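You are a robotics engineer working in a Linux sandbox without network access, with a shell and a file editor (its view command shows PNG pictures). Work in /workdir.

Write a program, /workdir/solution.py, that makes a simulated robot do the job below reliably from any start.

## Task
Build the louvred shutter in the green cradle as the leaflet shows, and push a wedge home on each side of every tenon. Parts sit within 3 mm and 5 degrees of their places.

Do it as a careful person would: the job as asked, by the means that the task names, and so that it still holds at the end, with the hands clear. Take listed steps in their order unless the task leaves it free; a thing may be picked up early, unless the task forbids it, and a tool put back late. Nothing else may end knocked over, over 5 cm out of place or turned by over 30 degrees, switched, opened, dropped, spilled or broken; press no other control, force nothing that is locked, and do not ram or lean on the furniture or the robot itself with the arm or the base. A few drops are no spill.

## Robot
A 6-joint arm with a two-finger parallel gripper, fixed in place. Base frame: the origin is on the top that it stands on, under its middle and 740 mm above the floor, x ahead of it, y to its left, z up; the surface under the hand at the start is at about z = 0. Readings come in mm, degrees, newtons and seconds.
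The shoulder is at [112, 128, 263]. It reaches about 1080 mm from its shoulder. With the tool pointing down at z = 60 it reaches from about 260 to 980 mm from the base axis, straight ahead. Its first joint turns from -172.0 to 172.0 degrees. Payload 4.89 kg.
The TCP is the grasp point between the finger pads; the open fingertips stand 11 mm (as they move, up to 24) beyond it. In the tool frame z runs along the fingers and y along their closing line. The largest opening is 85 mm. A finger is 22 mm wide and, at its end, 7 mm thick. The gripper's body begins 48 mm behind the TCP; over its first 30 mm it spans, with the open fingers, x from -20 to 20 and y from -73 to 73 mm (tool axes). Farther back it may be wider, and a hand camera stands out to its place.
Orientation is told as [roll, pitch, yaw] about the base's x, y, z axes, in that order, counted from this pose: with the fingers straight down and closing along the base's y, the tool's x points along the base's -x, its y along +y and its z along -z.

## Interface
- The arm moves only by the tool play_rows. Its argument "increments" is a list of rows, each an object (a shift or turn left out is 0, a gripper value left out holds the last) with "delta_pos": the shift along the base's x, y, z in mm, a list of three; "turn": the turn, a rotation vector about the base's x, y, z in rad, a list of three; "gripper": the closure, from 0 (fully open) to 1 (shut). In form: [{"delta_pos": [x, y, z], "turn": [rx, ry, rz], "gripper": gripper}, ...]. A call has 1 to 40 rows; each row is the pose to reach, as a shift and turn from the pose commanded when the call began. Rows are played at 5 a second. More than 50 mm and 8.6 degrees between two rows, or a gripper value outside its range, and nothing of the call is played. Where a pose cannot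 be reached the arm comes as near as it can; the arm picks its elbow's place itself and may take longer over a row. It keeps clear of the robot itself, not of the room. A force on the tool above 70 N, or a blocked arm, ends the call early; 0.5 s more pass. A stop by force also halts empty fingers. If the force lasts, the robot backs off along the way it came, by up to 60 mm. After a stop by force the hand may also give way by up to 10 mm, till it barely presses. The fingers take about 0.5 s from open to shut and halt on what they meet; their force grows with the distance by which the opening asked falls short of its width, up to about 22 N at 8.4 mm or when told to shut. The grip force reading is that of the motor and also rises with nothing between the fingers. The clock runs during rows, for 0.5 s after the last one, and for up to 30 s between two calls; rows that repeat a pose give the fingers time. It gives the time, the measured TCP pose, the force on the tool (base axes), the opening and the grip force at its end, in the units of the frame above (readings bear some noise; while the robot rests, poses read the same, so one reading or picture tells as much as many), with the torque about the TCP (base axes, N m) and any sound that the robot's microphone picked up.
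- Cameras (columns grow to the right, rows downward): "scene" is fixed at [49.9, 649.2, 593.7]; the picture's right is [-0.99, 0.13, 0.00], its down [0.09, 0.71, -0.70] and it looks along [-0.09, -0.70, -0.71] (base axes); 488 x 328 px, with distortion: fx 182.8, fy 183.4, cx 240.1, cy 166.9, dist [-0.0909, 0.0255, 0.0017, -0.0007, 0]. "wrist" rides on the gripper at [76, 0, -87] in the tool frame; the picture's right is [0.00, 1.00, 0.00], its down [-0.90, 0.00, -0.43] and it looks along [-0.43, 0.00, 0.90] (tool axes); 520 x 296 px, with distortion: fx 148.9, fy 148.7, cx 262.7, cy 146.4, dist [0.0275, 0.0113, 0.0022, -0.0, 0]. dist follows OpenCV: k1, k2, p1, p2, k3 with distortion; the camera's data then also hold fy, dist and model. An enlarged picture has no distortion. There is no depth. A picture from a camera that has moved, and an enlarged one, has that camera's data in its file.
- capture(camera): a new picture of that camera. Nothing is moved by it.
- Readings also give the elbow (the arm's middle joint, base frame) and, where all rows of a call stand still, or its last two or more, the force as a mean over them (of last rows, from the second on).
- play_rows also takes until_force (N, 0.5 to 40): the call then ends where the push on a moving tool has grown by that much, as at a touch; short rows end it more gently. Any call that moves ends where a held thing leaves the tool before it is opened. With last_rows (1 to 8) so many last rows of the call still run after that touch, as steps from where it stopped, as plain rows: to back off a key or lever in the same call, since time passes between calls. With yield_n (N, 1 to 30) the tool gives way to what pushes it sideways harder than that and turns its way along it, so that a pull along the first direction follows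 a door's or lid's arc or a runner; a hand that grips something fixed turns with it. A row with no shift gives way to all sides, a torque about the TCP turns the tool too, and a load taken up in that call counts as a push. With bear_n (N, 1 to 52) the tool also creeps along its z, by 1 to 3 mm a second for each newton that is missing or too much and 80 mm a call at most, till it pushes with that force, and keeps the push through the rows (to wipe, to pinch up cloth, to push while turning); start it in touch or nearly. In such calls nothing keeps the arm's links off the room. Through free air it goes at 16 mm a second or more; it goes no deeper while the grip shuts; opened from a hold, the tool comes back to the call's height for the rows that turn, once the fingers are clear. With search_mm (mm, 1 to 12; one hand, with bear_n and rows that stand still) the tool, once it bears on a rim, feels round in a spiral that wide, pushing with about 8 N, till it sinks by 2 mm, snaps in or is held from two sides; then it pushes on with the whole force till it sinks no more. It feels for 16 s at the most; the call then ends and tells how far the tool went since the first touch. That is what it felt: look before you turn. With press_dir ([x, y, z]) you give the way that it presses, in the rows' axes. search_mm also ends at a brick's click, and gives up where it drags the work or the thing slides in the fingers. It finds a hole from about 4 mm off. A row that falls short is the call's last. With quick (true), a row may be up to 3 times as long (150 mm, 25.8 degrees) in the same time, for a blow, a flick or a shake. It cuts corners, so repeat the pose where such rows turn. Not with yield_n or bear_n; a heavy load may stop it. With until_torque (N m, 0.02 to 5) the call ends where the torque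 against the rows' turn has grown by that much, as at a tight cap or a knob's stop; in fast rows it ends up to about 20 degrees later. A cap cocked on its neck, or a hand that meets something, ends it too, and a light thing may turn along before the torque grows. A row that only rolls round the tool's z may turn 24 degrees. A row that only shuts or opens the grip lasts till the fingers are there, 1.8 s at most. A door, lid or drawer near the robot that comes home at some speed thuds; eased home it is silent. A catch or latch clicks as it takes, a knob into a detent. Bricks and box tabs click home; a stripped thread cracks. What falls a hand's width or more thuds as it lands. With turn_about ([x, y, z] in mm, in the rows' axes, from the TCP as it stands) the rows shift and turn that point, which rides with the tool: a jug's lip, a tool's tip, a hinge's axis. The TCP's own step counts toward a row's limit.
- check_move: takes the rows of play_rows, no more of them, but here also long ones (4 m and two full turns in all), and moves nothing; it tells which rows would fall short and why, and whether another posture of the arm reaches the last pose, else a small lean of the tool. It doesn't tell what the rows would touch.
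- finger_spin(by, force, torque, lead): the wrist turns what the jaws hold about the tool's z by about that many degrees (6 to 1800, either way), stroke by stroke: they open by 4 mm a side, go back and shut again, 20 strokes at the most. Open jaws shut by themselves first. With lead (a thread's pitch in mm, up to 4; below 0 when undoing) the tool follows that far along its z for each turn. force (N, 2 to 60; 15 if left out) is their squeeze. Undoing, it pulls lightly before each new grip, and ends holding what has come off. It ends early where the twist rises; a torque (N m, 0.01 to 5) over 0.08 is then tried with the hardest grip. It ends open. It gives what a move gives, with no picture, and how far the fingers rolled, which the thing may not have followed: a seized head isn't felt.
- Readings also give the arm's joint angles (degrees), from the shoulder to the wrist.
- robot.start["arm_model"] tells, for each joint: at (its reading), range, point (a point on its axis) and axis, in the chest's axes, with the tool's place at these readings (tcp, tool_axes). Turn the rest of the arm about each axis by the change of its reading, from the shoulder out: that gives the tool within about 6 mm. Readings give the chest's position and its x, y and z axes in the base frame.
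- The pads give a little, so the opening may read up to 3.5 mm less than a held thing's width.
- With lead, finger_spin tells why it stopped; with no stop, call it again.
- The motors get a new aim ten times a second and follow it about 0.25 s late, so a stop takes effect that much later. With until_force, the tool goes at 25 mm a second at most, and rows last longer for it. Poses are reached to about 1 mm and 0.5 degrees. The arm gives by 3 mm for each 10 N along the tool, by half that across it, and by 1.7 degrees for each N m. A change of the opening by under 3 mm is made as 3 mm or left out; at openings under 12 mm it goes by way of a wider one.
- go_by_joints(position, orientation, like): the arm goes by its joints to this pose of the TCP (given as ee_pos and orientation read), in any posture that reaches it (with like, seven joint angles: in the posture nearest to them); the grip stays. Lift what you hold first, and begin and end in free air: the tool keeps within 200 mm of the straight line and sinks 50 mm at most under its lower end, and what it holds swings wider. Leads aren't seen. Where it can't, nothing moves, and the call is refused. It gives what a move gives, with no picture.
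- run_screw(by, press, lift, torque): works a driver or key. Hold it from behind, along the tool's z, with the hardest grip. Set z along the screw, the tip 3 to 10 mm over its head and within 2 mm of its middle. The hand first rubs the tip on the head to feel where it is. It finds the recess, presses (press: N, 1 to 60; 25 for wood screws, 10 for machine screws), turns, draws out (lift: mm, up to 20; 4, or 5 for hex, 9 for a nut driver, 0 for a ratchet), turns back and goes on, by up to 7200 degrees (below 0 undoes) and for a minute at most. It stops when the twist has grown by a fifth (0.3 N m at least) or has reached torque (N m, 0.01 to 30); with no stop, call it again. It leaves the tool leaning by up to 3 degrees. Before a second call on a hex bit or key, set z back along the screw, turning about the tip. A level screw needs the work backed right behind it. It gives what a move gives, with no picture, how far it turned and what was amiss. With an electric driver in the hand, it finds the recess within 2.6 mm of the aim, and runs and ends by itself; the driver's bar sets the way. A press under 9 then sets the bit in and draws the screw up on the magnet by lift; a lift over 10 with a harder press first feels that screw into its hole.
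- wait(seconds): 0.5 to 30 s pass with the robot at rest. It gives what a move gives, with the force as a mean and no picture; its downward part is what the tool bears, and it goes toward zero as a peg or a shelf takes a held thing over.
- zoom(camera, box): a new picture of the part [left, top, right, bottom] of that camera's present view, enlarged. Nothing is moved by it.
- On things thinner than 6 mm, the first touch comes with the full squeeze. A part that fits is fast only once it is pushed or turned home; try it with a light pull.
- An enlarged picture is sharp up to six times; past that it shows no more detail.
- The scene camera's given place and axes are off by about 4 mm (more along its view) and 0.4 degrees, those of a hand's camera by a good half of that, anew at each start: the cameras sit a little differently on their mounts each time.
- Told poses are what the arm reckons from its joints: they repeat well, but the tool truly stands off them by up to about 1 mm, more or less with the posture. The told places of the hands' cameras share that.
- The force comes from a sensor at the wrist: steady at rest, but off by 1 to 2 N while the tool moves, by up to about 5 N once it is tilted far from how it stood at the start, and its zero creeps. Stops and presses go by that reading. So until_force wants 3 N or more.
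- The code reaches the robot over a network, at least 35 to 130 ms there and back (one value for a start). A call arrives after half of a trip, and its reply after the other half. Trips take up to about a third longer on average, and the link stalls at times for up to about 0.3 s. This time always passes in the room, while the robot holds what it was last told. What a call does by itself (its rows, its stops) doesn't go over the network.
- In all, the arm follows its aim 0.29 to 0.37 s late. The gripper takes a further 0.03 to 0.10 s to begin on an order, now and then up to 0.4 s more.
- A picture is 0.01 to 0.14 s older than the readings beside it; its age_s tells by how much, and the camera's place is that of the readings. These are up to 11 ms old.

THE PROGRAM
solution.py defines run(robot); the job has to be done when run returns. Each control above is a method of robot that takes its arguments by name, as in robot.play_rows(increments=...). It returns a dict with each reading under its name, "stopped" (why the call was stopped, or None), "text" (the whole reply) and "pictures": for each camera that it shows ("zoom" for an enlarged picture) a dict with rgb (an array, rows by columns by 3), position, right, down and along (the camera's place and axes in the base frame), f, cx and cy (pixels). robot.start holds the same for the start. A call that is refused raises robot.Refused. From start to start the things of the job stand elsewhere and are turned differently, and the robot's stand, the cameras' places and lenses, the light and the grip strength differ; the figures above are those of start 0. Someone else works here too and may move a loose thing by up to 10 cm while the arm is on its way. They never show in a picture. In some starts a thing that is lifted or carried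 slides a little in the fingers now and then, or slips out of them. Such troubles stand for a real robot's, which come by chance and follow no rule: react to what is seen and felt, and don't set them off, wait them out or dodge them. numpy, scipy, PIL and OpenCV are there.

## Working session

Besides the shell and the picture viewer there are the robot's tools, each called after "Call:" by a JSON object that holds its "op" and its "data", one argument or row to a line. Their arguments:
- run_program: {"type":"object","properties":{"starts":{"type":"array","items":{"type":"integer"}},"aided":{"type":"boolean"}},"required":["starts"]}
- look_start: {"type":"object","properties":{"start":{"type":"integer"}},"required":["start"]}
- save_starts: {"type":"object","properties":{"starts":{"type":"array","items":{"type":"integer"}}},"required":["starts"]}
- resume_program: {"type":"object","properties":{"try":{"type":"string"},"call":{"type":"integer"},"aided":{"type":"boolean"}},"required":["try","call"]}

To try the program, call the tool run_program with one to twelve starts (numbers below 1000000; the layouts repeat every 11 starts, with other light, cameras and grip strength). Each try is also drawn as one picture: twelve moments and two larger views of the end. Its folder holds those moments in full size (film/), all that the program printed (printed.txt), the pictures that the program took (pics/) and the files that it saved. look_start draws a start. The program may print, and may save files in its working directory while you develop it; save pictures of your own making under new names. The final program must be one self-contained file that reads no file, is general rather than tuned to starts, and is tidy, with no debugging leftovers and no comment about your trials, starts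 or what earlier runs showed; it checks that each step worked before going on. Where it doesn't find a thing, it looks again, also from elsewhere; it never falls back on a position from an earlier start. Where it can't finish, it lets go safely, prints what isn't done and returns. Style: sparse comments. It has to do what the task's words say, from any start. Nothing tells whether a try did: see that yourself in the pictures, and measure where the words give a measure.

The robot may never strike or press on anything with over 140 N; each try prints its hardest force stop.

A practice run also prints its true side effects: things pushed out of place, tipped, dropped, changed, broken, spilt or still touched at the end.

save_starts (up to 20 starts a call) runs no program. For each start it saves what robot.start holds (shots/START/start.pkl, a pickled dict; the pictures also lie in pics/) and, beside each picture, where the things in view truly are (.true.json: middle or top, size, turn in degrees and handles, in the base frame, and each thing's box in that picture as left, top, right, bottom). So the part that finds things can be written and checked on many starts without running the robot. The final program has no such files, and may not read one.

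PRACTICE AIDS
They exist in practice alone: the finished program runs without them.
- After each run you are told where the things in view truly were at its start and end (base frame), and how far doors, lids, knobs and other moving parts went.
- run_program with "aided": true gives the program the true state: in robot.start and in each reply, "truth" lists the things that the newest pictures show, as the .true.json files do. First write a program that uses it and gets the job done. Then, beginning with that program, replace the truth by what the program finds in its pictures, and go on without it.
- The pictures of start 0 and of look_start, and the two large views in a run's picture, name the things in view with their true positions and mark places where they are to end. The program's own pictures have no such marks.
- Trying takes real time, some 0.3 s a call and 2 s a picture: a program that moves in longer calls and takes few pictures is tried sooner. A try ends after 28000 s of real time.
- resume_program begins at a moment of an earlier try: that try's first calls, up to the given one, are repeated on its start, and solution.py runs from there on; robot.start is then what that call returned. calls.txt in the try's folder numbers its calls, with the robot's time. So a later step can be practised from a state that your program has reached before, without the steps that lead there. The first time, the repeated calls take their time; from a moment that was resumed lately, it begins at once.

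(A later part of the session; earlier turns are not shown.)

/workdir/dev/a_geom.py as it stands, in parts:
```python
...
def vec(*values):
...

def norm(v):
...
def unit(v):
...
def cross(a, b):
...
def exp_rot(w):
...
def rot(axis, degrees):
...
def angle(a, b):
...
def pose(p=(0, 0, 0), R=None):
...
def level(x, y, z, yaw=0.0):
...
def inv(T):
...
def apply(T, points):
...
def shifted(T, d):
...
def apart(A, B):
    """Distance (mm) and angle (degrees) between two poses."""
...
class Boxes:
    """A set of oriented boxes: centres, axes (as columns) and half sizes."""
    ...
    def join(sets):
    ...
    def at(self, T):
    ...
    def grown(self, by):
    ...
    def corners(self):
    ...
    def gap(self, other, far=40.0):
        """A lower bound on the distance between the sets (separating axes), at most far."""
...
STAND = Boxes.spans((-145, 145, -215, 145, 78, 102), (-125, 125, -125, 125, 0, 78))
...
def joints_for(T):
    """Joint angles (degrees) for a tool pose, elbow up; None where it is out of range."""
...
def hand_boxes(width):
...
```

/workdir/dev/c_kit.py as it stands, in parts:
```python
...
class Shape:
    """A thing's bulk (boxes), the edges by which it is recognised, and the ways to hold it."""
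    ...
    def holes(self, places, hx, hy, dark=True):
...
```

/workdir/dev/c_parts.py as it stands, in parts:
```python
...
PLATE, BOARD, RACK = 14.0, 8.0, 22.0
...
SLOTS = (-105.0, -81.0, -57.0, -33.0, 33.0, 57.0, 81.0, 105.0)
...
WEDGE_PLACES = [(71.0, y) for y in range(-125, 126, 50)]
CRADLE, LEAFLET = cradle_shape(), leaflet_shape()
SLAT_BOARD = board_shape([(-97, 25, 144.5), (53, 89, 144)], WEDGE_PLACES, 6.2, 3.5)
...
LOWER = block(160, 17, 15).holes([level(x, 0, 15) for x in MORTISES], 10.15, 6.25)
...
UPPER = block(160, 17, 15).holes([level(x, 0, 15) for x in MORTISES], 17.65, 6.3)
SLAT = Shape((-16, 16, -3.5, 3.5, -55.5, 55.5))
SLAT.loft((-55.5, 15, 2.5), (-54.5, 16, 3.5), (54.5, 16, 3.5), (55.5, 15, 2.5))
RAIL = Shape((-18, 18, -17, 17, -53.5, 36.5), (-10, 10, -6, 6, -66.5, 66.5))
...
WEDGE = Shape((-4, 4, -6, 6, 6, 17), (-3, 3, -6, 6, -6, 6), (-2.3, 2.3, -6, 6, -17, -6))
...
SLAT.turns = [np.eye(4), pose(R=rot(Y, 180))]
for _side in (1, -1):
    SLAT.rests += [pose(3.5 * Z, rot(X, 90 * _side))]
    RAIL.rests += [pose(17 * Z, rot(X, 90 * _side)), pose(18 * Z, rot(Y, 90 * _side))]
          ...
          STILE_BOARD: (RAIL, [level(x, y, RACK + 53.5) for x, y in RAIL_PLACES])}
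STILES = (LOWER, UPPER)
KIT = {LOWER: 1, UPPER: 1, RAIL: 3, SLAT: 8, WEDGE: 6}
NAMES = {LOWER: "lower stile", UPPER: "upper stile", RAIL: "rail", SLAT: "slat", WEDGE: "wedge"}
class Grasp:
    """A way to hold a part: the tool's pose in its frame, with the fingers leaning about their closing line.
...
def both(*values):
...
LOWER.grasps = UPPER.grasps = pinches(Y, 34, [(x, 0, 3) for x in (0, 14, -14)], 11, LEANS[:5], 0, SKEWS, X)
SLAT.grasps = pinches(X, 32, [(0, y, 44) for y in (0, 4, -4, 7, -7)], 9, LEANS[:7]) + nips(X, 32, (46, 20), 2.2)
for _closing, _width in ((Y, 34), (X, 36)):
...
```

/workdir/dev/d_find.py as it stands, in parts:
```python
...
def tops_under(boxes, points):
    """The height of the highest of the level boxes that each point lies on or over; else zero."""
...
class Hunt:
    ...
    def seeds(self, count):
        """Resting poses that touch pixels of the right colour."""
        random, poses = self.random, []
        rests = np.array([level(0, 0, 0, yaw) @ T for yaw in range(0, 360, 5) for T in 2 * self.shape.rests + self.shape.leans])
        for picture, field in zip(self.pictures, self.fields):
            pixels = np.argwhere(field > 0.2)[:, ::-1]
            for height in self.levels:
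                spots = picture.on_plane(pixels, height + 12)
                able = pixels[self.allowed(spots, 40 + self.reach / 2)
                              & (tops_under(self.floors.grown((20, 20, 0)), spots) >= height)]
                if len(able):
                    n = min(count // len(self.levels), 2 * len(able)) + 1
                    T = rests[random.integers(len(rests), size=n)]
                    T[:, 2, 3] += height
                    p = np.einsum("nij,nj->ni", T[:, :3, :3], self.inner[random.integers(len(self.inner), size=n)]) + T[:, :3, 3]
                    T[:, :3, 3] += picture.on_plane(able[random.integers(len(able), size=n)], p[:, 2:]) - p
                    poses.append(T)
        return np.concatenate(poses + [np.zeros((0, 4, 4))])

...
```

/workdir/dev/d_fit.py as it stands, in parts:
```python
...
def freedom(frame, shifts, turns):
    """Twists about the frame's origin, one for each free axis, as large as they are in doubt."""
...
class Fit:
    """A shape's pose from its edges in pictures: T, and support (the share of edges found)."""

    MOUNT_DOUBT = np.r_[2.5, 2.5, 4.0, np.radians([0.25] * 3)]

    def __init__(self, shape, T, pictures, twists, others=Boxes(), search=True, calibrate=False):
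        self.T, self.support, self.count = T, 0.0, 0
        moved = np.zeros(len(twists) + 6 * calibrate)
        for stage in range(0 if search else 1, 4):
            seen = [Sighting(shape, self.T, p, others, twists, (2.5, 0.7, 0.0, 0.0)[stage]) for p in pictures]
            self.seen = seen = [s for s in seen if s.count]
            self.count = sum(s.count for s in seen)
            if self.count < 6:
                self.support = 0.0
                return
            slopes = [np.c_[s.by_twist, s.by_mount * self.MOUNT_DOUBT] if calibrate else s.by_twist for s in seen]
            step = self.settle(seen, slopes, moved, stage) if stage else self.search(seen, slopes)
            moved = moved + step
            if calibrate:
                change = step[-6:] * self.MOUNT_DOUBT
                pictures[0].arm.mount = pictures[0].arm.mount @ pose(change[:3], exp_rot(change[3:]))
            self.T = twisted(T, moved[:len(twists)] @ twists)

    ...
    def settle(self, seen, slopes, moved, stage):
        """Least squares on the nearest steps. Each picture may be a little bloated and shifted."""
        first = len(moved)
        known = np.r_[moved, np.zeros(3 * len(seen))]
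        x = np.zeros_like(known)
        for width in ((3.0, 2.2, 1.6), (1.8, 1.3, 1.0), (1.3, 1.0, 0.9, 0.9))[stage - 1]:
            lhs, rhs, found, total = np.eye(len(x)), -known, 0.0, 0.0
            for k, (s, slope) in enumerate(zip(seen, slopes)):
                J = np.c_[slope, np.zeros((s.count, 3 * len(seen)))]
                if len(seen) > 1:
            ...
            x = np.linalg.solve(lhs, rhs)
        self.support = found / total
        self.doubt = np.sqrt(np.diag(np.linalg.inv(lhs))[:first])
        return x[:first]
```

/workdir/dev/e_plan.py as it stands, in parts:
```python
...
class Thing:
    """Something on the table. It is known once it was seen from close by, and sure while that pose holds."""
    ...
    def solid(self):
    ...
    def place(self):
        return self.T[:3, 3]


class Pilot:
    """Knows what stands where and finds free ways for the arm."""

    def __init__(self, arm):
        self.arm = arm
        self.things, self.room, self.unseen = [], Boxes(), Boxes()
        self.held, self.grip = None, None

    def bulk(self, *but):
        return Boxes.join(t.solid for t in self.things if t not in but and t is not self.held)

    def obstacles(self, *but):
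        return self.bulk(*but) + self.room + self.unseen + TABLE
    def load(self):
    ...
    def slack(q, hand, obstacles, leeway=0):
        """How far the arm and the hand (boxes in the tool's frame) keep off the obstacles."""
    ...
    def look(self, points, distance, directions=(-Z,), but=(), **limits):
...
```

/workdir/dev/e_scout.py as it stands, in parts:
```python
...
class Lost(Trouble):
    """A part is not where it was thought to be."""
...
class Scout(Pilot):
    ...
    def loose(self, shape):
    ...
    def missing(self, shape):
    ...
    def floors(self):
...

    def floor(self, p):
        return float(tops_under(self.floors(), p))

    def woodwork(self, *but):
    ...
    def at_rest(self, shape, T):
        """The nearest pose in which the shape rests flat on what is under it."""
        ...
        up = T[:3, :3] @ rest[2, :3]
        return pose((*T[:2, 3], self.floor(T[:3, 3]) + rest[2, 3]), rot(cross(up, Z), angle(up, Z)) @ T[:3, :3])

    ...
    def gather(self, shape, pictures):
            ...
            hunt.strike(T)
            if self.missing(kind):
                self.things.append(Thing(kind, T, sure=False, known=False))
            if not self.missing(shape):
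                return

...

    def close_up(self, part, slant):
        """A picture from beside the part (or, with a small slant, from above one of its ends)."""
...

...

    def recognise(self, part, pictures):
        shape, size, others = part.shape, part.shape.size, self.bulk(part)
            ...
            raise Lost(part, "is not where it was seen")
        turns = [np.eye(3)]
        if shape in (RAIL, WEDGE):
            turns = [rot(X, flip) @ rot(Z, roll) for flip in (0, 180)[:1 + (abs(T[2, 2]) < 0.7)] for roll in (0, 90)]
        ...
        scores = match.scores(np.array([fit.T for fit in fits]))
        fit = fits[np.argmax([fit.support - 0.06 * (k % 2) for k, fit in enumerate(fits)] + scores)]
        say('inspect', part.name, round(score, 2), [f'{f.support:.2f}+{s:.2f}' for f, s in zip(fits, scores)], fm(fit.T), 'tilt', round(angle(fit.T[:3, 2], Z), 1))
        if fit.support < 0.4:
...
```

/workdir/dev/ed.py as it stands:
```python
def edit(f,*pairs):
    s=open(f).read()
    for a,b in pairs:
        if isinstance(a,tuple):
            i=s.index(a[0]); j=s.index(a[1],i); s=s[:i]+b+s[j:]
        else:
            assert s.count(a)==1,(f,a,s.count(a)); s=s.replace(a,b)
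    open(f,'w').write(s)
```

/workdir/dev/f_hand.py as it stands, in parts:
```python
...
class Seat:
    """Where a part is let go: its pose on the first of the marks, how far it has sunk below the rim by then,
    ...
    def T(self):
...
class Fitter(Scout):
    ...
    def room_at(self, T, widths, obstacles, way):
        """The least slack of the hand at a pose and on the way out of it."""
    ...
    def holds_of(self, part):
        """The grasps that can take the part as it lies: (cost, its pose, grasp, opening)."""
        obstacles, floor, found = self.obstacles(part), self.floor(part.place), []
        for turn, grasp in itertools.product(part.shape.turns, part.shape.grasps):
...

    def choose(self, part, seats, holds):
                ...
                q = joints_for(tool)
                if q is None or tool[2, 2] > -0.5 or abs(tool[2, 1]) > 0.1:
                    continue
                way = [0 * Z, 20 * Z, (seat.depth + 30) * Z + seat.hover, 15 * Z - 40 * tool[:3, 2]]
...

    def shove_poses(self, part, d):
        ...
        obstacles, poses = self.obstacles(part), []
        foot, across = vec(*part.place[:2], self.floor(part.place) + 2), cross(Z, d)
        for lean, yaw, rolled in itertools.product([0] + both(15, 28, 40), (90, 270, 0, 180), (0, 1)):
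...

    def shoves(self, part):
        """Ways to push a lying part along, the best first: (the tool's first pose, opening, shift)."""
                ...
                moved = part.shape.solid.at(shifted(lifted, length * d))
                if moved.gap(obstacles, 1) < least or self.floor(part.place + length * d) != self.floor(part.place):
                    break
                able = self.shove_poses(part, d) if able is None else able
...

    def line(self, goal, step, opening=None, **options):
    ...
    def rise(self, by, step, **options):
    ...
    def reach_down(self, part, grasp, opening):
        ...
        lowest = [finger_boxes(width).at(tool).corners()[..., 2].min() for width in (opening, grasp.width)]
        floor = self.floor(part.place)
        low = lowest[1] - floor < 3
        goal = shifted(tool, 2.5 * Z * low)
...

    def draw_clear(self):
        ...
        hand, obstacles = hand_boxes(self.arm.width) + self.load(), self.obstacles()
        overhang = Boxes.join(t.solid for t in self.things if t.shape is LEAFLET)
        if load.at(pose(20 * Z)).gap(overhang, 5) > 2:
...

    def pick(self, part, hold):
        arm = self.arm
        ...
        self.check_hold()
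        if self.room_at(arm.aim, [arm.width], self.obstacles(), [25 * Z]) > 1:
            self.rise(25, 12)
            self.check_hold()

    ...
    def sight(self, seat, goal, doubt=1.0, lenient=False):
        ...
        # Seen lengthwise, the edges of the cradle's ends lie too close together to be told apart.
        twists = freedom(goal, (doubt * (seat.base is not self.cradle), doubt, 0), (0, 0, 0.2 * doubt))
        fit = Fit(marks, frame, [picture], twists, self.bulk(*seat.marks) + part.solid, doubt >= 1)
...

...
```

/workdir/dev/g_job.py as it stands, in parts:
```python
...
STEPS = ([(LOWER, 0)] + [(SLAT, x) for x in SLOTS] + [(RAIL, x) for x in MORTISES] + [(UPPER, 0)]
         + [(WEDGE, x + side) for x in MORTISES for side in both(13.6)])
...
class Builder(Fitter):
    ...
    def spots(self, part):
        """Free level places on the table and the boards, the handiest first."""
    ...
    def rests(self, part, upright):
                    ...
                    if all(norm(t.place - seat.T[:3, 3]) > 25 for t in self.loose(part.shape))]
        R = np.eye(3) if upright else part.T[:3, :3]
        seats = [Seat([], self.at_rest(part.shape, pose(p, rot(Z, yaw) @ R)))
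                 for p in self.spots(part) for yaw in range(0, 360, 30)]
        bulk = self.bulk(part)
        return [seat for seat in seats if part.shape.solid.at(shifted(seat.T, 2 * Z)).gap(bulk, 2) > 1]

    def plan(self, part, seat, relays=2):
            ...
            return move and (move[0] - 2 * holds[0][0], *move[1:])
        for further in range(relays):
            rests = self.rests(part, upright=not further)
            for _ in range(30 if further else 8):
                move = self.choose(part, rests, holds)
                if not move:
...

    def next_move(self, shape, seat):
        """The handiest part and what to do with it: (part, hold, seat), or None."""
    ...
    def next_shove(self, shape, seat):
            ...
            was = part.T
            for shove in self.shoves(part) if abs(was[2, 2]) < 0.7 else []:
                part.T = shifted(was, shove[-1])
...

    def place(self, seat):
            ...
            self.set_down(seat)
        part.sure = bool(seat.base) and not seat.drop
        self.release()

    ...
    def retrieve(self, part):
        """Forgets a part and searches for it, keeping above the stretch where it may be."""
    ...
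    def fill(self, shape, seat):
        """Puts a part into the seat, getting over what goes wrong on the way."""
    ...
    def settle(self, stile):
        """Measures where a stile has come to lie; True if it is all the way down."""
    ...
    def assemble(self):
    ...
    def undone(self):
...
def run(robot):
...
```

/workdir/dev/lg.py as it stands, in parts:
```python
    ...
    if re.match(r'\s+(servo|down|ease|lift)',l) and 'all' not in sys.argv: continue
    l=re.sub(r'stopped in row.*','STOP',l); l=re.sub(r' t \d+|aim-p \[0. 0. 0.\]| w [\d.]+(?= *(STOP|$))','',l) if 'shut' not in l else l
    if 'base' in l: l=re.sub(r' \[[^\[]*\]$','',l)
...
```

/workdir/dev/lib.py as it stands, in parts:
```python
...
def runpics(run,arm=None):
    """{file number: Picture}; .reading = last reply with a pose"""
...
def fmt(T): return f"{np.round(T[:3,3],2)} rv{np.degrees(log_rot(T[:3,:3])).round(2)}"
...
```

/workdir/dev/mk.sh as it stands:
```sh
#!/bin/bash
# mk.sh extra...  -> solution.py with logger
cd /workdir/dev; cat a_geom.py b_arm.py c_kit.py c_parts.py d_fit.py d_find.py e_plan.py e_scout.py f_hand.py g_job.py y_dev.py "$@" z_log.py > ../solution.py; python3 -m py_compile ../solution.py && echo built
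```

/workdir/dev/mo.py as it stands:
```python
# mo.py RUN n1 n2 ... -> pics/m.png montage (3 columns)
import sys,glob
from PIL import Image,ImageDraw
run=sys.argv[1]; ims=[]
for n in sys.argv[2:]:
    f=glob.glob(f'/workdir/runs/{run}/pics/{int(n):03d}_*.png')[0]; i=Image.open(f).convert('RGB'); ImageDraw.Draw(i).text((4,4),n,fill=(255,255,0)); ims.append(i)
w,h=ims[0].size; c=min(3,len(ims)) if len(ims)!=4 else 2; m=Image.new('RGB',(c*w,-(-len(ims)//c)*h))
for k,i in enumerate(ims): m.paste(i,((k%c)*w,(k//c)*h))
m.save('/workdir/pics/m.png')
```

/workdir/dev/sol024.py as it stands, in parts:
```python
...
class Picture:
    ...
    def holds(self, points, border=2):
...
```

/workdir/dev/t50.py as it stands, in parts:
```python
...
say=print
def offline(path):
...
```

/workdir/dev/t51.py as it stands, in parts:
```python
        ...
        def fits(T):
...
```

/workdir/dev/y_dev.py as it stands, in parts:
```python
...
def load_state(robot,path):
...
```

```bash
cd /workdir/dev; cat > t65.py <<'E'
from t50 import *
import sys
from multiprocessing import Pool
np.set_printoptions(precision=1,suppress=True,linewidth=200)
def one(run):
    sts=sorted(glob.glob(f'/workdir/runs/{run}/state_*.pkl'),key=lambda f:int(f.split('_')[-1][:-4]))
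    p=next(q for q in map(offline,sts) if 12 in q.done); P=runpics(run,p.arm); out=[]; last=None
    for n,pic in P.items():
        r=pic.reading
        if not(7<r['gripper_width']<13 and r['grip_force']>8): continue
        B=p.loose(SLAT_BOARD); tip=pic.tool[:3,3]
        seats=[p.seat(k) for k in range(13,19)]+[Seat(B,level(x,y,BOARD+20,90),11) for x,y in WEDGE_PLACES]
        seat=min(seats,key=lambda s:norm(s.T[:3,3]+50*Z-tip-15*pic.tool[:3,2]))
        if norm(seat.T[:3,3]+50*Z-tip)>35: continue
        eye=pic.eye-seat.T[:3,3]-seat.depth*Z+17*Z; el=90-angle(pic.eye-apply(seat.T,vec(0,0,-6)),Z)
        if el>50 or (last and abs(last-el)<1.5 and n%3): continue
        last=el; res=[]
        for z in (0,1,2):
            f=Fit(seat.base.shape,seat.base.T,[pic],freedom(seat.T,(1,1,z),(0,0,.2)),p.bulk(seat.base)+WEDGE.solid.at(shifted(seat.T,41*Z)))
            res.append(f"{(inv(seat.T)@f.T@seat.local)[:3,3]} {f.support:.2f}")
        out.append(f"{run[-3:]} {n} {'rack' if seat.base is B[0] else 'stile'} el{el:.0f} "+' | '.join(res))
    return out[:7]
for o in Pool(2).map(one,['048_start123','047_start116','047_start118','048_start122','048_start126','048_start131']): print('\n'.join(o))
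E
OMP_NUM_THREADS=1 python3 t65.py
```

```text
123 639 rack el23 [-5.2  0.7  0. ] 0.63 | [-3.3  0.5 -0.9] 0.62 | [-3.3  0.5 -0.9] 0.62
123 656 rack el21 [-6.6  1.2  0. ] 0.61 | [-3.1  0.9 -1.4] 0.65 | [-3.1  0.9 -1.4] 0.65
123 666 rack el19 [-7.   1.1  0. ] 0.60 | [-0.9  0.6 -2. ] 0.64 | [-0.9  0.6 -2. ] 0.64
123 683 rack el16 [-8.7  1.2  0. ] 0.60 | [-3.3  0.7 -1.7] 0.67 | [-3.3  0.7 -1.7] 0.67
123 703 rack el14 [-9.7  2.4  0. ] 0.63 | [-1.9  0.5 -1.8] 0.66 | [-1.9  0.5 -1.8] 0.66
123 717 rack el12 [-10.6   2.4   0. ] 0.61 | [-4.3  0.4 -1.6] 0.64 | [-4.2  0.4 -1.6] 0.64
123 727 rack el7 [-0.8  0.7  0. ] 0.35 | [-0.6  0.5 -2.1] 0.60 | [-0.6  0.5 -2.1] 0.60


122 644 stile el30 [-0.7  0.9  0. ] 0.74 | [-1.1  0.9  0.3] 0.74 | [-1.1  0.9  0.3] 0.74
122 652 stile el28 [-0.6  0.9  0. ] 0.74 | [-0.9  0.9  0.2] 0.74 | [-0.9  0.9  0.2] 0.74
122 662 stile el31 [-0.6  0.8  0. ] 0.74 | [-1.1  0.8  0.3] 0.74 | [-1.1  0.8  0.3] 0.74

131 599 stile el35 [0.1 0.6 0. ] 0.74 | [-0.2  0.6  0.3] 0.74 | [-0.3  0.6  0.3] 0.74
```

```bash
cd /workdir/dev; grep "^board" ../runs/048_start127/notes.txt ../runs/047_start116/notes.txt | sed 's/\[np.*)\]//' | cut -c1-100; python3 lg.py 047_start116 520 12 | cut -c1-120; cat > t66.py <<'E'
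from t50 import *
np.set_printoptions(precision=1,suppress=True,linewidth=200)
f=max(glob.glob('/workdir/runs/048_start127/state_*.pkl'),key=lambda f:int(f.split('_')[-1][:-4])); print(f)
p=offline(f); w=p.loose(WEDGE)[0]; B=p.loose(SLAT_BOARD)[0]; T0=w.T; print(fmt(inv(B.T)@w.T),(inv(B.T)@w.T)[:3,2]); seat=p.seat(18)
for T in [shifted(T0,d*unit(vec(-44,41,0))) for d in (0,18,36,54,60,66,72,77,90)]+[pose((208.7,-32.4,11.4),exp_rot(np.radians([94.5,-33.4,99.7])))]:
    w.T=T; h=p.holds_of(w); print(T[:3,3],apply(inv(B.T),T[:3,3]),'holds',[(x[2].lean,round(x[0])) for x in h[:3]],'shoves',[(s[2]@B.T[:3,:2]).round().tolist() for s in p.shoves(w)[:4]])
E
OMP_NUM_THREADS=1 python3 t66.py; python3 mo.py 048_start127 $(ls ../runs/048_start127/pics | grep png | cut -c1-3 | awk '$1>690 && $1<800' | sed -n '1p;6p;10p')
```

```text
../runs/048_start127/notes.txt:board 0.86  [ 360.4 -115.8 0. ][ -0. -0. -133.5]
../runs/048_start127/notes.txt:board 0.83  [819.3 378.2 0. ][ -0. -0. -131.3]
../runs/047_start116/notes.txt:board 0.85  [ 361.5 -116.5 0. ][ -0. -0. -133.7]
../runs/047_start116/notes.txt:board 0.8  [819.7 378.1 0. ][ -0. -0. -131.5]
== drag [263. -87. 12.] [-43. 41. 0.] 28 call 518
pre wedge [0 0.2 -0.3][0.1 0 0 ] 0.69 41
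shove floor h=-3.9 F [3. -1.1 1.3] STOP
shoved h=12.4 F [2.2 -0.5 1.1] STOP
shoved h=15.6 F [3. -1.4 4.5] STOP
shoved h=30.7 F [2.5 -1.4 2.7] STOP
shoved h=39.9 F [2.4 -1.3 4.1] STOP
inspect wedge 0.99 ['0.68+0.96', '0.70+0.98', '0.47+0.63', '0.54+0.70', '0.54+0.93', '0.70+0.93', '0.48+0.66', '0.52+0.6
/workdir/runs/048_start127/state_606.pkl
[ 46.  -90.8  11.3] rv[ 67.6 -65.4  72.6] [ 0.  -1.   0.1]
[262.9 -86.6  11.3] [ 46.  -90.8  11.3] holds [] shoves [[-0.0, 20.0], [-0.0, 30.0], [-0.0, 40.0], [-0.0, -20.0]]
[249.7 -74.3  11.3] [  46.1 -108.8   11.3] holds [] shoves [[-0.0, -20.0], [-0.0, -30.0], [-0.0, -40.0]]
[236.5 -62.1  11.3] [  46.3 -126.8   11.3] holds [] shoves [[-0.0, -20.0], [-0.0, -30.0]]
[223.4 -49.8  11.3] [  46.5 -144.8   11.3] holds [] shoves [[-0.0, -20.0]]
[219.  -45.7  11.3] [  46.5 -150.8   11.3] holds [(130, 84), (130, 87)] shoves []
[214.6 -41.6  11.3] [  46.6 -156.8   11.3] holds [(130, 78), (130, 87)] shoves [[-5.0, 19.0], [-10.0, 17.0]]
[210.2 -37.5  11.3] [  46.6 -162.8   11.3] holds [(130, 73), (130, 76)] shoves [[-5.0, 19.0], [-10.0, 17.0], [20.0, -0.0], [-20.0, 0.0]]
[206.5 -34.1  11.3] [  46.7 -167.8   11.3] holds [(130, 73), (130, 76)] shoves []
[197.  -25.2  11.3] [  46.8 -180.8   11.3] holds [(130, 73), (130, 76)] shoves [[20.0, -0.0], [19.0, 5.0], [17.0, 10.0], [14.0, 14.0]]
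[208.7 -32.4  11.4] [  43.9 -167.4   11.4] holds [] shoves []
```

View /workdir/pics/m.png

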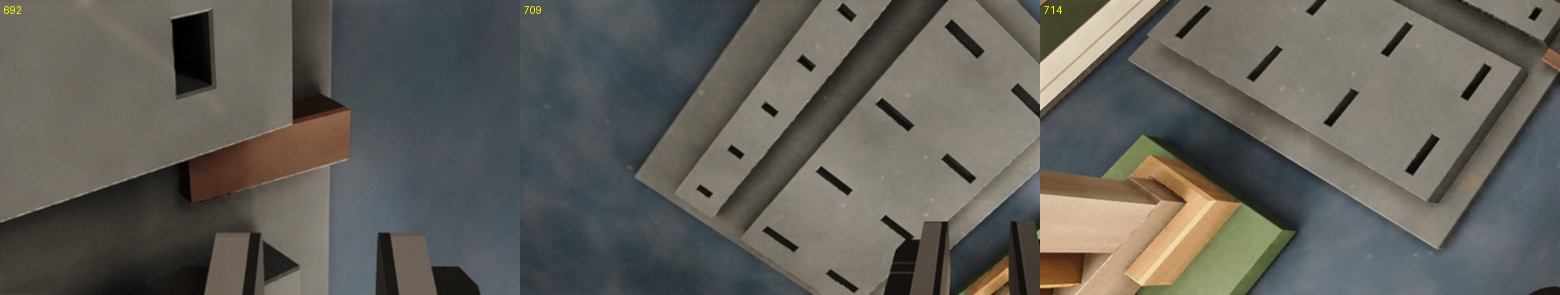

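```bash
cd /workdir/dev; mkdir -p bak47; cp [a-g]_*.py bak47/; sed -n '/^def self_clear/,$p' a_geom.py; python3 - <<'E'
from ed import edit
edit('c_parts.py',
('''SLAT = Shape((-16''','''UPPER.holes([level(x, 0, -15, 45) @ pose(R=rot(X, 180)) for x in SLOTS], 16.15, 3.7)
STILES = (LOWER, UPPER)
SLAT = Shape((-16'''),
('''STILES = (LOWER, UPPER)
KIT''','KIT'),
('''for _side in (1, -1):
''','''LOWER.rests = UPPER.rests = [pose(15 * Z, rot(X, roll)) for roll in (0, 180)]
for _side in (1, -1):
    LOWER.rests += [pose(17 * Z, rot(X, 90 * _side)), pose(160 * Z, rot(Y, 90 * _side))]
'''),
('''SLAT.grasps = pinches''','''# These take a stile that has rolled over, and take it anew once it stands on its end.
LOWER.grasps += [Grasp(s * cross(X, up), width, 2 * up + 8 * rot(s * cross(X, up), lean) @ -up, lean, 60, up=up)
                 for up, width in ((Z, 34), (-Z, 34), (Y, 30), (-Y, 30)) for s in (1, -1) for lean in (33, 39)]
SLAT.grasps = pinches'''))
edit('d_find.py',
('''        rests = np.array([level(0, 0, 0, yaw) @ T for yaw in range(0, 360, 5) for T in 2 * self.shape.rests + self.shape.leans])
''','''        rests = self.shape.rests[:1] if self.shape in STILES else 2 * self.shape.rests + self.shape.leans
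        rests = np.array([level(0, 0, 0, yaw) @ T for yaw in range(0, 360, 5) for T in rests])
'''))
edit('d_fit.py',
('''T, and support (the share of edges found)."""''','''T, support (the share of edges found), surplus (found less missed)."""'''),
('self.T, self.support, self.count = T, 0.0, 0','self.T, self.support, self.surplus, self.count = T, 0.0, 0.0, 0'),
('''        self.support = found / total
        self.doubt = np.sqrt(np.diag(np.linalg.inv(lhs))[:first])
''','''        self.support, self.surplus = found / total, 2 * found - total
'''))
edit('e_plan.py',
('''        return self.T[:3, 3]

''','''        return self.T[:3, 3]

    @property
    def length(self):
        return self.T[:3, 0 if self.shape in STILES else 2]

    @property
    def lies(self):
        return abs(self.length[2]) < 0.7

    @property
    def rolled(self):
        return self.shape in STILES and self.lies and self.T[2, 2] < 0.7

'''))
edit('e_scout.py',
('''    def floor(self, p):
        return float(tops_under(self.floors(), p))
''','''    def floor(self, shape, T):
        """The height of the surface that a part rests on; it may overhang its edge."""
        points = np.vstack([*shape.solid.at(T).corners(), T[:3, 3]])
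        tops = tops_under(self.floors(), points)
        return tops[np.abs(tops - points[:, 2].min()).argmin()]
'''),
('self.floor(T[:3, 3]) + rest[2, 3]','self.floor(shape, T) + rest[2, 3]'),
('''            if self.missing(kind):
                self.things.append(Thing(kind, T, sure=False, known=False))
''','''            self.things.append(Thing(kind if self.missing(kind) else shape, T, sure=False, known=False))
'''),
(('    def close_up(','    def recognise'),'''    def close_up(self, part, slant, opposite=None):
        """A picture from beside the part (with a small slant: from above one of its ends), maybe opposite to another."""
        side = unit(cross(part.length, Z) if part.lies else part.T[:3, 1] * (1, 1, 0))
        side = slant * (side if slant > 0.5 else cross(Z, side))
        sides = [side * np.sign(side @ (opposite.eye - part.place))] if opposite else [side, -side]
        points = part.solid.grown(10).corners()
        points[..., 2] = np.maximum(points[..., 2], part.solid.corners()[..., 2].min() + 4)
        return self.look(points, 135 + 0.8 * part.shape.size, [side - Z for side in sides], [part])

    def inspect(self, part):
        """Looks at a loose part from close by and settles how it lies."""
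        try:
            before, pictures = part.T, [self.close_up(part, 0.35), self.close_up(part, 0.9)]
        except Trouble:
            raise Lost(part, "cannot be seen from close by")
        self.recognise(part, pictures)
        swung = abs(part.T[2, 2]) < 0.7 and abs(before[:3, 2] @ part.T[:3, 2]) < 0.9
        if swung or part.rolled or apart(before, part.T)[0] > 12:
            self.recognise(part, pictures + [self.close_up(part, 0.9, pictures[1] if part.rolled else None)])
        part.sure = part.known = True

'''),
('''        turns = [np.eye(3)]
        if shape in (RAIL''','''        turns = [rot(X, roll) for roll in (0, 90, 180, 270)] if shape in STILES else [np.eye(3)]
        if shape in (RAIL'''),
('''        fit = fits[np.argmax([fit.support - 0.06 * (k % 2) for k, fit in enumerate(fits)] + scores)]
''','''        # Only its holes tell which way up a stile lies, so there the number of edges counts.
        merits = [fit.surplus / 70 if shape in STILES else fit.support for fit in fits]
        fit = fits[np.argmax(merits + scores - 0.06 * (np.arange(len(fits)) % 2))]
        if shape in STILES: say('  surplus', [round(f.surplus) for f in fits])
'''))
edit('f_hand.py',
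('self.obstacles(part), self.floor(part.place), []','self.obstacles(part), self.floor(part.shape, part.T), []'),
('vec(*part.place[:2], self.floor(part.place) + 2)','vec(*part.place[:2], self.floor(part.shape, part.T) + 2)'),
('''                if moved.gap(obstacles, 1) < least or self.floor(part.place + length * d) != self.floor(part.place):
''','''                if moved.gap(obstacles, 1) < least or np.ptp(tops_under(self.floors(), part.place + [0 * d, length * d])):
'''),
('''        floor = self.floor(part.place)
''','''        floor = self.floor(part.shape, part.T)
'''),
('''                if q is None or tool[2, 2] > -0.5 or abs(tool[2, 1]) > 0.1:
''','''                grazing = seat.base and tool[2, 0] < -0.75
                if q is None or grazing or tool[2, 2] > -0.5 or abs(tool[2, 1]) > 0.1:
'''),
('''(doubt * (seat.base is not self.cradle), doubt, 0), (0, 0, 0.2 * doubt))''','''(doubt * (seat.base is not self.cradle), doubt, part.shape is WEDGE), (0, 0, 0.2 * doubt))'''),
(('''        overhang = Boxes.join(t.solid''','''    def pick('''),'''        overhang = Boxes.join(t.solid for t in self.things if t.shape is LEAFLET) + STAND
        if min(load.at(pose(d * Z)).gap(overhang, 5) for d in (20, 45)) > 2:
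            return False
        options = []
        for reach, way in itertools.product((20, 35, 50, 70, 100), range(0, 360, 20)):
            goal = shifted(aim, 12 * Z + reach * rot(Z, way) @ X)
            low, high = (self.slack(joints_for(shifted(goal, d * Z)), hand, obstacles) for d in (0, 30))
            if low > 5:
                options.append((np.clip(high, -30, 8) + low / 20 - reach / 15, goal))
        if options:
            self.rise(10, 3, until_force=8)
            self.line(max(options, key=lambda option: option[0])[1], 5, until_force=10)
        return bool(options)

'''),
('''        if self.room_at(arm.aim, [arm.width], self.obstacles(), [25 * Z]) > 1:
''','''        if self.slack(joints_for(shifted(arm.aim, 25 * Z)), hand_boxes(arm.width) + self.load(), self.obstacles()) > 1:
'''))
edit('g_job.py',
('''        R = np.eye(3) if upright else part.T[:3, :3]
        seats = [Seat([], self.at_rest(part.shape, pose(p, rot(Z, yaw) @ R)))
                 for p in self.spots(part) for yaw in range(0, 360, 30)]
''','''        ways = [part.T[:3, :3]] if not upright else [rot(Y, end) for end in both(90)] if part.rolled else [np.eye(3)]
        seats = [Seat([], self.at_rest(part.shape, pose(p, rot(Z, yaw) @ R)))
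                 for p in self.spots(part) for yaw in range(0, 360, 30) for R in ways]
'''),
('''        for further in range(relays):
            rests = self.rests(part, upright=not further)
            for _ in range(30 if further else 8):
''','''        for upright, further in [(True, 0)] * (relays > 0) + [(False, 0), (False, 1)] * (relays > 1):
            rests = self.rests(part, upright)
            for _ in range(8 if upright else 30):
'''),
('self.shoves(part) if abs(was[2, 2]) < 0.7 else []','self.shoves(part) if part.lies else []'),
('part.sure = bool(seat.base) and not seat.drop','part.sure = part.shape in STILES or bool(seat.base) and not seat.drop'))
E
grep -n "\.doubt\|self.floor(" [a-g]_*.py | cut -c1-120
cat > t67.py <<'E'
from t50 import *
import lib
from multiprocessing import Pool
np.set_printoptions(precision=1,suppress=True,linewidth=200)
print([round(hand_boxes(g.width)[10:].at(g.tool).gap(LOWER.solid,30),1) for g in LOWER.grasps[-16:]], UPPER.grasps is LOWER.grasps, len(UPPER.rests))
def one(a):
    run,shape=a; shape=getattr(lib,shape)
    f=min(glob.glob(f'/workdir/runs/{run}/state_*.pkl'),key=lambda f:int(f.split('_')[-1][:-4])); p=offline(f); p.cast=pickle.load(open(f,'rb'))['cast']; P=runpics(run,p.arm); s=p.loose(shape)[0]; out=[]
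    lib.say=lambda *a: out.append(str(a[1])) if 'surplus' in a[0] else None; lib.fm=lambda T:''
    if run.endswith('129'): s.T=level(258,106,31,-10)
    near=[n for n,q in P.items() if n>36 and 240<norm(q.eye-s.place)<300 and q.holds(s.place) and q.reading['grip_force']<8 and q.reading['gripper_width']>15]
    pairs=[(n,m) for n,m in zip(near,near[1:]) if m-n<4 and norm(P[n].eye-P[m].eye)>30][:2 if run.endswith('129') else 1]
    for n,m in pairs:
        try: p.recognise(s,[P[n],P[m]]); out.append(f'{n} up {s.T[2,:3]} {s.place}')
        except Trouble as e: out.append(str(e))
    return run[-3:]+' '+s.name+' '+' '.join(out)
for o in Pool(2).map(one,[('048_start129','LOWER')]+[(f'048_start{k}',s) for k in (122,126,132) for s in ('LOWER','UPPER')]): print(o)
E
OMP_NUM_THREADS=1 python3 t67.py
```

```text
def self_clear(q, links, hand, leeway):
    """Whether the arm and hand keep off the robot itself."""
    if q[1] < np.interp(q[0], MAST_FIRST, MAST_LEAN):
        return False
    return ((hand + links[2:]).gap(links[:1] + TRUNK, 25) >= 20 - leeway and hand.gap(links[1:2], 25) >= 15 - leeway
            and hand.gap(STAND, 25) >= 8 - leeway / 2)

e_scout.py:65:        return pose((*T[:2, 3], self.floor(shape, T) + rest[2, 3]), rot(cross(up, Z), angle(up, Z)) @ T[:3
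f_hand.py:40:        obstacles, floor, found = self.obstacles(part), self.floor(part.shape, part.T), []
f_hand.py:84:        foot, across = vec(*part.place[:2], self.floor(part.shape, part.T) + 2), cross(Z, d)
f_hand.py:189:        floor = self.floor(part.shape, part.T)
[18.0, 13.3, 18.0, 13.3, 18.0, 13.3, 18.0, 13.3, 16.0, 11.3, 16.0, 11.3, 16.0, 11.3, 16.0, 11.3] True 6
129 lower stile 
122 lower stile [250, 250, 12, 30, 67, 68, -44, -34] 46 up [-0.  0.  1.] [843.1 359.1  22.7]
122 upper stile [125, 126, -46, -40, -104, -123, -30, -6] 420 up [-0.  0.  1.] [899.3 406.5  22.9]
126 lower stile [236, 237, -54, -60, 60, 60, 2, 22] 45 up [-0. -0.  1.] [ 65.9 352.   22.6]
126 upper stile [39, 135, -40, -29, -156, -102, -15, 3] 506 up [-0.   0.1  1. ] [-13.9 440.5  22.8]
132 lower stile [223, 224, -91, -64, 54, 54, 2, 30] 43 up [-0.  0.  1.] [ 54.5 394.2  23. ]
132 upper stile [31, 140, -14, 3, -156, -92, -46, -38] 383 up [-0.  -0.2  1. ] [ 22.8 533.   22. ]
```

```bash
cd /workdir/dev; cat > t68.py <<'E'
from t50 import *
import time
from multiprocessing import Pool
np.set_printoptions(precision=1,suppress=True,linewidth=200)
def chain(p,w,seat):
    out=[]; t=time.time()
    for _ in range(4):
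        m=p.next_move(w.shape,seat)
        if not m: out.append('NONE'); break
        _,h,tg=m; out.append(f"{h[2].lean}/{h[2].width}>z{tg.T[2,3]:.0f}")
        if tg.base is seat.base: break
        w.T=tg.T
    return ' '.join(out)+f' ({time.time()-t:.0f}s)'
def st(run,n):
    return next(q for q in map(offline,sorted(glob.glob(f'/workdir/runs/{run}/state_*.pkl'),key=lambda f:int(f.split('_')[-1][:-4]))) if len(q.done)==n)
def one(a):
    run,n=a; p=st(run,n); out=[]
    if n==18:
        w=p.loose(WEDGE)[0]
        for T in (pose((208.7,-32.4,11.4),exp_rot(np.radians([94.5,-33.4,99.7]))),pose((207.4,-33.9,11.4),exp_rot(np.radians([95.6,-41.2,102.7])))):
            w.T=p.at_rest(WEDGE,T); out.append(f'{w.place} '+chain(p,w,p.seat(18)))
    else:
        w=p.loose(STEPS[n][0])[0]; T0=level(258,106,31,-10) if (run[-3:],n)==('129',0) else w.T
        for r in (90,180,270):
            w.T=p.at_rest(w.shape,T0@pose(R=rot(X,r))); out.append(chain(p,w,p.seat(n)))
    return f'{run[-3:]} {n} '+' | '.join(out)
for o in Pool(2).map(one,[('048_start129',0),('048_start127',18),('048_start122',0),('048_start122',12),('048_start126',12),('048_start130',12)],1): print(o)
E
OMP_NUM_THREADS=1 timeout 570 python3 t68.py
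```

```text
129 0 33/30>z160 33/34>z29 (0s) | NONE (12s) | 33/30>z160 33/34>z29 (0s)
127 18 [208.7 -32.4  11.4] -45/11.6>z170 (0s) | [207.4 -33.9  11.4] 52/11.6>z28 25/11.6>z170 (0s)
122 0 33/30>z160 39/34>z29 (0s) | 33/34>z160 39/34>z29 (0s) | 33/30>z160 33/34>z29 (0s)
122 12 33/30>z160 33/34>z149 (0s) | 33/34>z160 33/34>z149 (0s) | 33/30>z160 33/34>z149 (0s)
126 12 NONE (0s) | NONE (0s) | NONE (0s)
130 12 33/30>z160 33/34>z149 (0s) | NONE (22s) | 33/30>z160 33/34>z149 (0s)
```

```bash
cd /workdir/dev; python3 - <<'E'
from ed import edit
edit('c_parts.py',('for s in (1, -1) for lean in (33, 39)]','for s in (1, -1)\n                 for lean in (-15, 0, 15, 33, 39)]'))
edit('g_job.py',('for _ in range(8 if upright else 30):','for _ in range(8 if upright and not part.rolled else 40):'))
E
sed -i "s/\[('048_start129',0),('048_start127',18),('048_start122',0),('048_start122',12),/[('048_start129',0),('048_start132',12),/" t68.py; OMP_NUM_THREADS=1 timeout 570 python3 t68.py
cat > e23.py <<'E'
def run(robot):
    p=load_state(robot,'/workdir/runs/048_start129/state_37.pkl'); a=p.arm; a.aim=a.T.copy(); a.opening=0
    s=p.loose(LOWER)[0]; s.T=pose(a.T[:3,3]); s.known=True
    try:
        p.retrieve(s); s=p.fill(LOWER,p.seat(0)); print(p.settle(s))
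    except Trouble as e: print('Stopped',e)
E
ls ../runs/048_start129/state*; ./mk.sh e23.py
```

```text
129 0 33/30>z160 33/34>z29 (0s) | 15/34>z15 33/34>z160 33/34>z29 (17s) | 33/30>z160 33/34>z29 (0s)
132 12 0/30>z17 33/30>z160 33/34>z149 (5s) | NONE (156s) | 0/30>z17 33/30>z160 33/34>z149 (6s)
126 12 0/30>z17 33/30>z160 33/34>z149 (5s) | 0/34>z15 39/34>z160 33/34>z149 (9s) | 0/30>z17 33/30>z160 33/34>z149 (4s)
130 12 33/30>z160 33/34>z149 (0s) | 0/34>z15 33/34>z160 39/34>z149 (24s) | 33/30>z160 33/34>z149 (1s)
../runs/048_start129/state_37.pkl
built
```

Call:
{"op": "resume_program", "data": {
  "try": "048_start129",
  "call": 50
}}

```text
start 129: the program ran to its end; ended at 203 s after 60 calls; force stops 0; side effects: none; picture: runs/049_start129/film.png
truly, at the start (base frame, mm): lower stile middle [39.0, 346.0, 23.0], turned 44.0 degrees; upper stile middle [31.0, 480.0, 23.0], turned 46.0 degrees; tenoned rail middle [24.0, 203.0, 76.0], turned -46.0 degrees; tenoned rail middle [103.0, 280.0, 76.0], turned -46.0 degrees; tenoned rail middle [253.0, 462.0, 17.0], turned 95.0 degrees; oak slat middle [400.0, -159.0, 64.0], turned -45.0 degrees; oak slat middle [448.0, -207.0, 64.0], turned -45.0 degrees; oak slat middle [456.0, -102.0, 64.0], turned -45.0 degrees; oak slat middle [504.0, -151.0, 64.0], turned -45.0 degrees; oak slat middle [513.0, -46.0, 64.0], turned -45.0 degrees; oak slat middle [561.0, -94.0, 64.0], turned -45.0 degrees; oak slat middle [569.0, 11.0, 64.0], turned -45.0 degrees; oak slat middle [617.0, -37.0, 64.0], turned -45.0 degrees; small walnut wedge middle [225.0, -274.0, 17.0], turned -7.0 degrees; small walnut wedge middle [455.0, -291.0, 17.0], turned 23.0 degrees; small walnut wedge middle [669.0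, -130.0, 25.0], turned 149.0 degrees
truly, at the end (base frame, mm): lower stile middle [311.0, 114.0, 29.0], turned -45.0 degrees; upper stile middle [31.0, 480.0, 23.0], turned 46.0 degrees; tenoned rail middle [24.0, 203.0, 76.0], turned -46.0 degrees; tenoned rail middle [103.0, 280.0, 76.0], turned -46.0 degrees; tenoned rail middle [253.0, 462.0, 17.0], turned 95.0 degrees; oak slat middle [400.0, -159.0, 64.0], turned -45.0 degrees; oak slat middle [448.0, -207.0, 64.0], turned -45.0 degrees; oak slat middle [456.0, -102.0, 64.0], turned -45.0 degrees; oak slat middle [504.0, -151.0, 64.0], turned -45.0 degrees; oak slat middle [513.0, -46.0, 64.0], turned -45.0 degrees; oak slat middle [561.0, -94.0, 64.0], turned -45.0 degrees; oak slat middle [569.0, 11.0, 64.0], turned -45.0 degrees; oak slat middle [617.0, -37.0, 64.0], turned -45.0 degrees; small walnut wedge middle [669.0, -130.0, 25.0], turned 149.0 degrees; small walnut wedge middle [738.0, -125.0, 3.0], turned 109.0 degrees; small walnut wedge middle [567.0, 93.0, 3.0], turned 156.0 degrees
True
```

```bash
cd /workdir; sed 's/stopped in row.*/STOP/; s/ t [0-9]* aim-p \[[^]]*\]//; s/\[.0\.[0-9][0-9]+.*'"'"'\]//' runs/049_start129/notes.txt | grep -v "servo\|down\|ease" | cut -c1-125 | head -40
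```

```text
hunt lower stile 0.75 [261.2 104.7 29.8][ -2. -2.4 170.2]
  stile 18 upper stile 0.55
  surplus [-184, -217, -1, 60, 37, 24, -37, -20]
inspect lower stile 0.95  [258.1 106.4 31.5][86.9 -7.6 -7.9] tilt 87.2
  surplus [-233, -229, 107, 111, 53, 55, -7, -1]
inspect lower stile 0.93  [258.3 106.5 31. ][89.8 -7.8 -7.8] tilt 90.0
== grasp lower stile [258. 106.  31.] 76.5 33 0.0 30 [0. 2. 0.] to [ -8. 547. 160.] call 18
pre lower stile [-0. 0. -0.][ 0. -0.1 0. ] 0.85 46
    shut  F [ 0.  -0.5 -0.4] w 30.1  
    lift  F [ 0.5 -0.4 -2. ] w 30.1  
  held [-0. 0.8 -0. ][-0. 0.4 0.3] 0.86 28 slid [-0. 0.8 -0.2][-0. 0.6 0.3] 0.86
    set h=2.1 F [-1.4 -1.5 -1.1] w 30.1 STOP
== grasp lower stile [ -8. 547. 160.] 76.5 33 0.0 34 [0. 0. 2.] to [312. 114.  29.] call 34
pre lower stile [ 0.3 -1.6 -1.3][-0. 0.4 0.3] 0.82 112
    shut  F [-0.3 -0.6 -1.3] w 33.9  
    lift  F [-0.5 -1.4 -3.1] w 33.9  
  held [ 0. 0.3 -0. ][0. 0.2 0.3] 0.85 94 slid [0.2 0.3 0.5][ 0. -0.1 0.2] 0.85
  base [-0. 0.3 0. ][ 0. 0. -0.] 0.79 81
  held [-0. 0.4 -0. ][-0. 0.1 0.3] 0.86 94 slid [0.1 0.3 0.4][-0. -0.1 0.3] 0.87
  base [0. 0.3 0. ][ 0. 0. -0.] 0.79 68
    rim h=-6.1 F [-0.1 -0.6 -2.7] w 33.9  
    in h=0.4 F [-0.6 -0.7 -2.2] w 33.9  
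    bear [0.3 0. ] h=2.0 F [-2.3  0.3 11. ] w 33.9  
    bear [0.4 0. ] h=2.2 F [-2.8  0.3 17.6] w 33.9  
after [0.2 0.4 0. ][-0. -0.1 -0. ] 0.87 114
stile [-0.1 0.5 29. ][ 0. 0. -0.] 0.86
```

```bash
cd /workdir/dev; cat > e24.py <<'E'
def run(robot):
    p=load_state(robot,'/workdir/runs/048_start127/state_606.pkl'); a=p.arm; a.aim=a.T.copy(); a.opening=a.width
    w=p.loose(WEDGE)[0]; w.T=shifted(w.T,vec(-54,50,0)); w.sure=False
    try: p.assemble()
    except Trouble as e: print('Stopped',e)
    print(p.undone())
E
./mk.sh e24.py
```

```text
built
```

Call:
{"op": "resume_program", "data": {
  "try": "048_start127",
  "call": 652
}}

```text
start 127: the program ran to its end; ended at 1533 s after 272 calls; force stops 0; side effects: none; picture: runs/050_start127/film.png
truly, at the start (base frame, mm): lower stile middle [827.0, 387.0, 23.0], turned -41.0 degrees; upper stile middle [876.0, 442.0, 23.0], turned -41.0 degrees; tenoned rail middle [684.0, 390.0, 76.0], turned -131.0 degrees; tenoned rail middle [766.0, 318.0, 76.0], turned -131.0 degrees; tenoned rail middle [848.0, 245.0, 76.0], turned -131.0 degrees; oak slat middle [322.0, 17.0, 64.0], turned -134.0 degrees; oak slat middle [275.0, -33.0, 64.0], turned -134.0 degrees; oak slat middle [380.0, -39.0, 64.0], turned -134.0 degrees; oak slat middle [333.0, -88.0, 64.0], turned -134.0 degrees; oak slat middle [438.0, -94.0, 64.0], turned -134.0 degrees; oak slat middle [391.0, -143.0, 64.0], turned -134.0 degrees; oak slat middle [496.0, -149.0, 64.0], turned -134.0 degrees; oak slat middle [449.0, -198.0, 64.0], turned -134.0 degrees; small walnut wedge middle [247.0, 118.0, 17.0], turned 12.0 degrees; small walnut wedge middle [263.0, -87.0, 11.0], turned -42.0 degrees; small walnut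 wedge middle [293.0, -152.0, 25.0], turned -44.0 degrees
truly, at the end (base frame, mm): lower stile middle [609.0, 113.0, 29.0], turned -135.0 degrees; upper stile middle [610.0, 114.0, 149.0], turned -135.0 degrees; tenoned rail middle [512.0, 16.0, 98.0], turned -135.0 degrees; tenoned rail middle [609.0, 113.0, 98.0], turned -135.0 degrees; tenoned rail middle [707.0, 211.0, 98.0], turned -135.0 degrees; oak slat middle [666.0, 171.0, 86.0], turned 90.0 degrees; oak slat middle [683.0, 188.0, 86.0], turned -90.0 degrees; oak slat middle [552.0, 56.0, 86.0], turned -90.0 degrees; oak slat middle [569.0, 73.0, 86.0], turned -90.0 degrees; oak slat middle [632.0, 137.0, 86.0], turned -90.0 degrees; oak slat middle [535.0, 39.0, 86.0], turned 90.0 degrees; oak slat middle [649.0, 154.0, 86.0], turned -90.0 degrees; small walnut wedge middle [697.0, 202.0, 163.0], turned 45.0 degrees; small walnut wedge middle [522.0, 25.0, 163.0], turned -135.0 degrees; small walnut wedge middle [600.0, 103.0, 163.0], turned 45.0 degrees; small walnut wedge middle [619.0, 124.0, 163.0], turned 45.0 degrees
[]
```

```bash
cd /workdir; python3 dev/sm.py '050*'; grep "^inspect" runs/050_start127/notes.txt | sed "s/\['.*'\]//"; dev/mk.sh; cd dev; OMP_NUM_THREADS=1 timeout 560 python3 dry.py | sed 's/HIT wedge .line, shove[^|]*|*//g' | cut -c1-160
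```

```text
050_start127 w(-45s0.0,w11.6,z170@6).......... <wedge does not go in 93>.......... w(-38s0.0,w11.6,z170@180). R-0.6 R-0.8 R-0.8 R-0.9 R-0.9 R-0.9
inspect wedge 0.92  [208.3 -32.7 10.8][ 34.9 80.7 -37.5] tilt 85.9
inspect wedge 0.83  [525. 324.5 3.2][ 55.6 -72.3 59.7] tilt 85.9
inspect wedge 0.82  [525.2 324.5 3.5][ 76.6 59. -82.3] tilt 85.9
built
0 done 19 rows 2023 27s 
1 done 19 rows 2371 60s      
2 done 19 rows 2092 33s 
3 done 18 rows 1926 28s ran out
4 done 17 rows 1894 19s ran out
5 done 19 rows 2048 28s 
6 done 19 rows 2244 37s    
7 done 19 rows 2144 24s 
8 done 19 rows 2622 96s 
9 done 18 rows 1816 22s ran out
10 done 19 rows 2194 36s 
```

```bash
cd /workdir; python3 dev/lg.py 050_start127 7 22 | cut -c1-120; grep -A9 "does not go in" runs/050_start127/notes.txt | grep -v servo | sed 's/stopped in row.*/STOP/; s/ t [0-9]* aim-p \[[^]]*\]//' | cut -c1-120; ls runs/050_start127/pics | grep png | head -8 | tr '\n' ' '
```

```text
== grasp wedge [208. -33. 11.] 52.8 -45 0.0 11.6 [-10 0 10.] to [520 26. 170.] call 6
pre wedge [0.1 0.2 1.1][-3.5 -1.1 0.2] 0.68 67
floor h=0.6 F [-0.3 0.8 0.3] STOP
shut t 1138 aim-p [-0.1 -0.3 0 ] F [0 0.9 0 ] w 11.6
held [-2.7 -0.6 0 ][-0.3 -0.8 0.2] 0.66 22 slid [1.3 -0.6 -1.2][-0.6 1.4 0.2] 0.83
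base [-0.8 -0.3 0 ][0 0 -0.1] 0.85 41
rim h=-0.8 F [0.3 1.3 0.8] STOP
held [-3.8 -0.2 0 ][-0.6 -0.3 0 ] 0.72 25 slid [-0.9 -0.3 -0.5][-0.4 2.1 0 ] 0.84
base [-0.5 -0.2 0.2][0 0 -0.1] 0.85 42
rim h=1.7 F [0.3 0.8 0.8] STOP
held [6.6 0.1 0 ][-0.4 2.2 0 ] 0.78 23 slid [4.3 0.1 -0.7][-0.3 -0.7 0.1] 0.82
base [-0.8 -0.1 0 ][0 0 -0.] 0.85 43
rim h=-1.8 F [0.3 1.4 0.6] STOP
held [0.4 0.3 0 ][0 2.5 0 ] 0.82 23 slid [0.7 0.3 -0.9][0 -0.8 0 ] 0.84
base [-0.8 -0.3 0.1][0 0 -0.] 0.85 41
rim h=-0.6 F [0.3 1.5 0.8] STOP
held [-1.2 0.3 0 ][0.1 -0.1 0 ] 0.7 23 slid [-5.2 0.3 -0.9][0 6.4 -0.1] 0.66
base [-0.5 -0.1 0.1][0 0 -0.1] 0.85 44
rim h=-1.2 F [-0.1 1.7 0.7] STOP
held [-4.1 0.5 0 ][-0.1 0.9 0.1] 0.78 20 slid [1.3 0.5 -1.1][0.2 -1.5 0 ] 0.84
base [-0.6 -0.2 0.2][0 0 -0.] 0.85 43
rim h=-2.5 F [0.7 1.1 0.3] STOP
!! Trouble('the wedge does not go in') call 93 None
  held [-1.2 0.1 -0. ][ 0.1 0.4 -0.1] 0.71 22 slid [ 1.4 0.2 -3. ][ 0.1 -6.8 0. ] 0.87
  base [ 1.3 0.9 -2.9][ 0. 0. -0.3] 0.55 77
    rim h=1.3 F [0.  0.1 0. ] w 11.6 STOP
  held [ 4.3 0.1 -0. ][ 0.1 1.2 -0.1] 0.81 22 slid [3.1 0.1 0.4][ 0.1 2.2 -0.1] 0.87
  base [ 1.3 1.1 -3.1][ 0. 0. -0.2] 0.57 77
709_zoom.png 711_zoom.png 713_zoom.png 723_zoom.png 732_zoom.png 739_zoom.png 747_zoom.png 755_zoom.png 
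```

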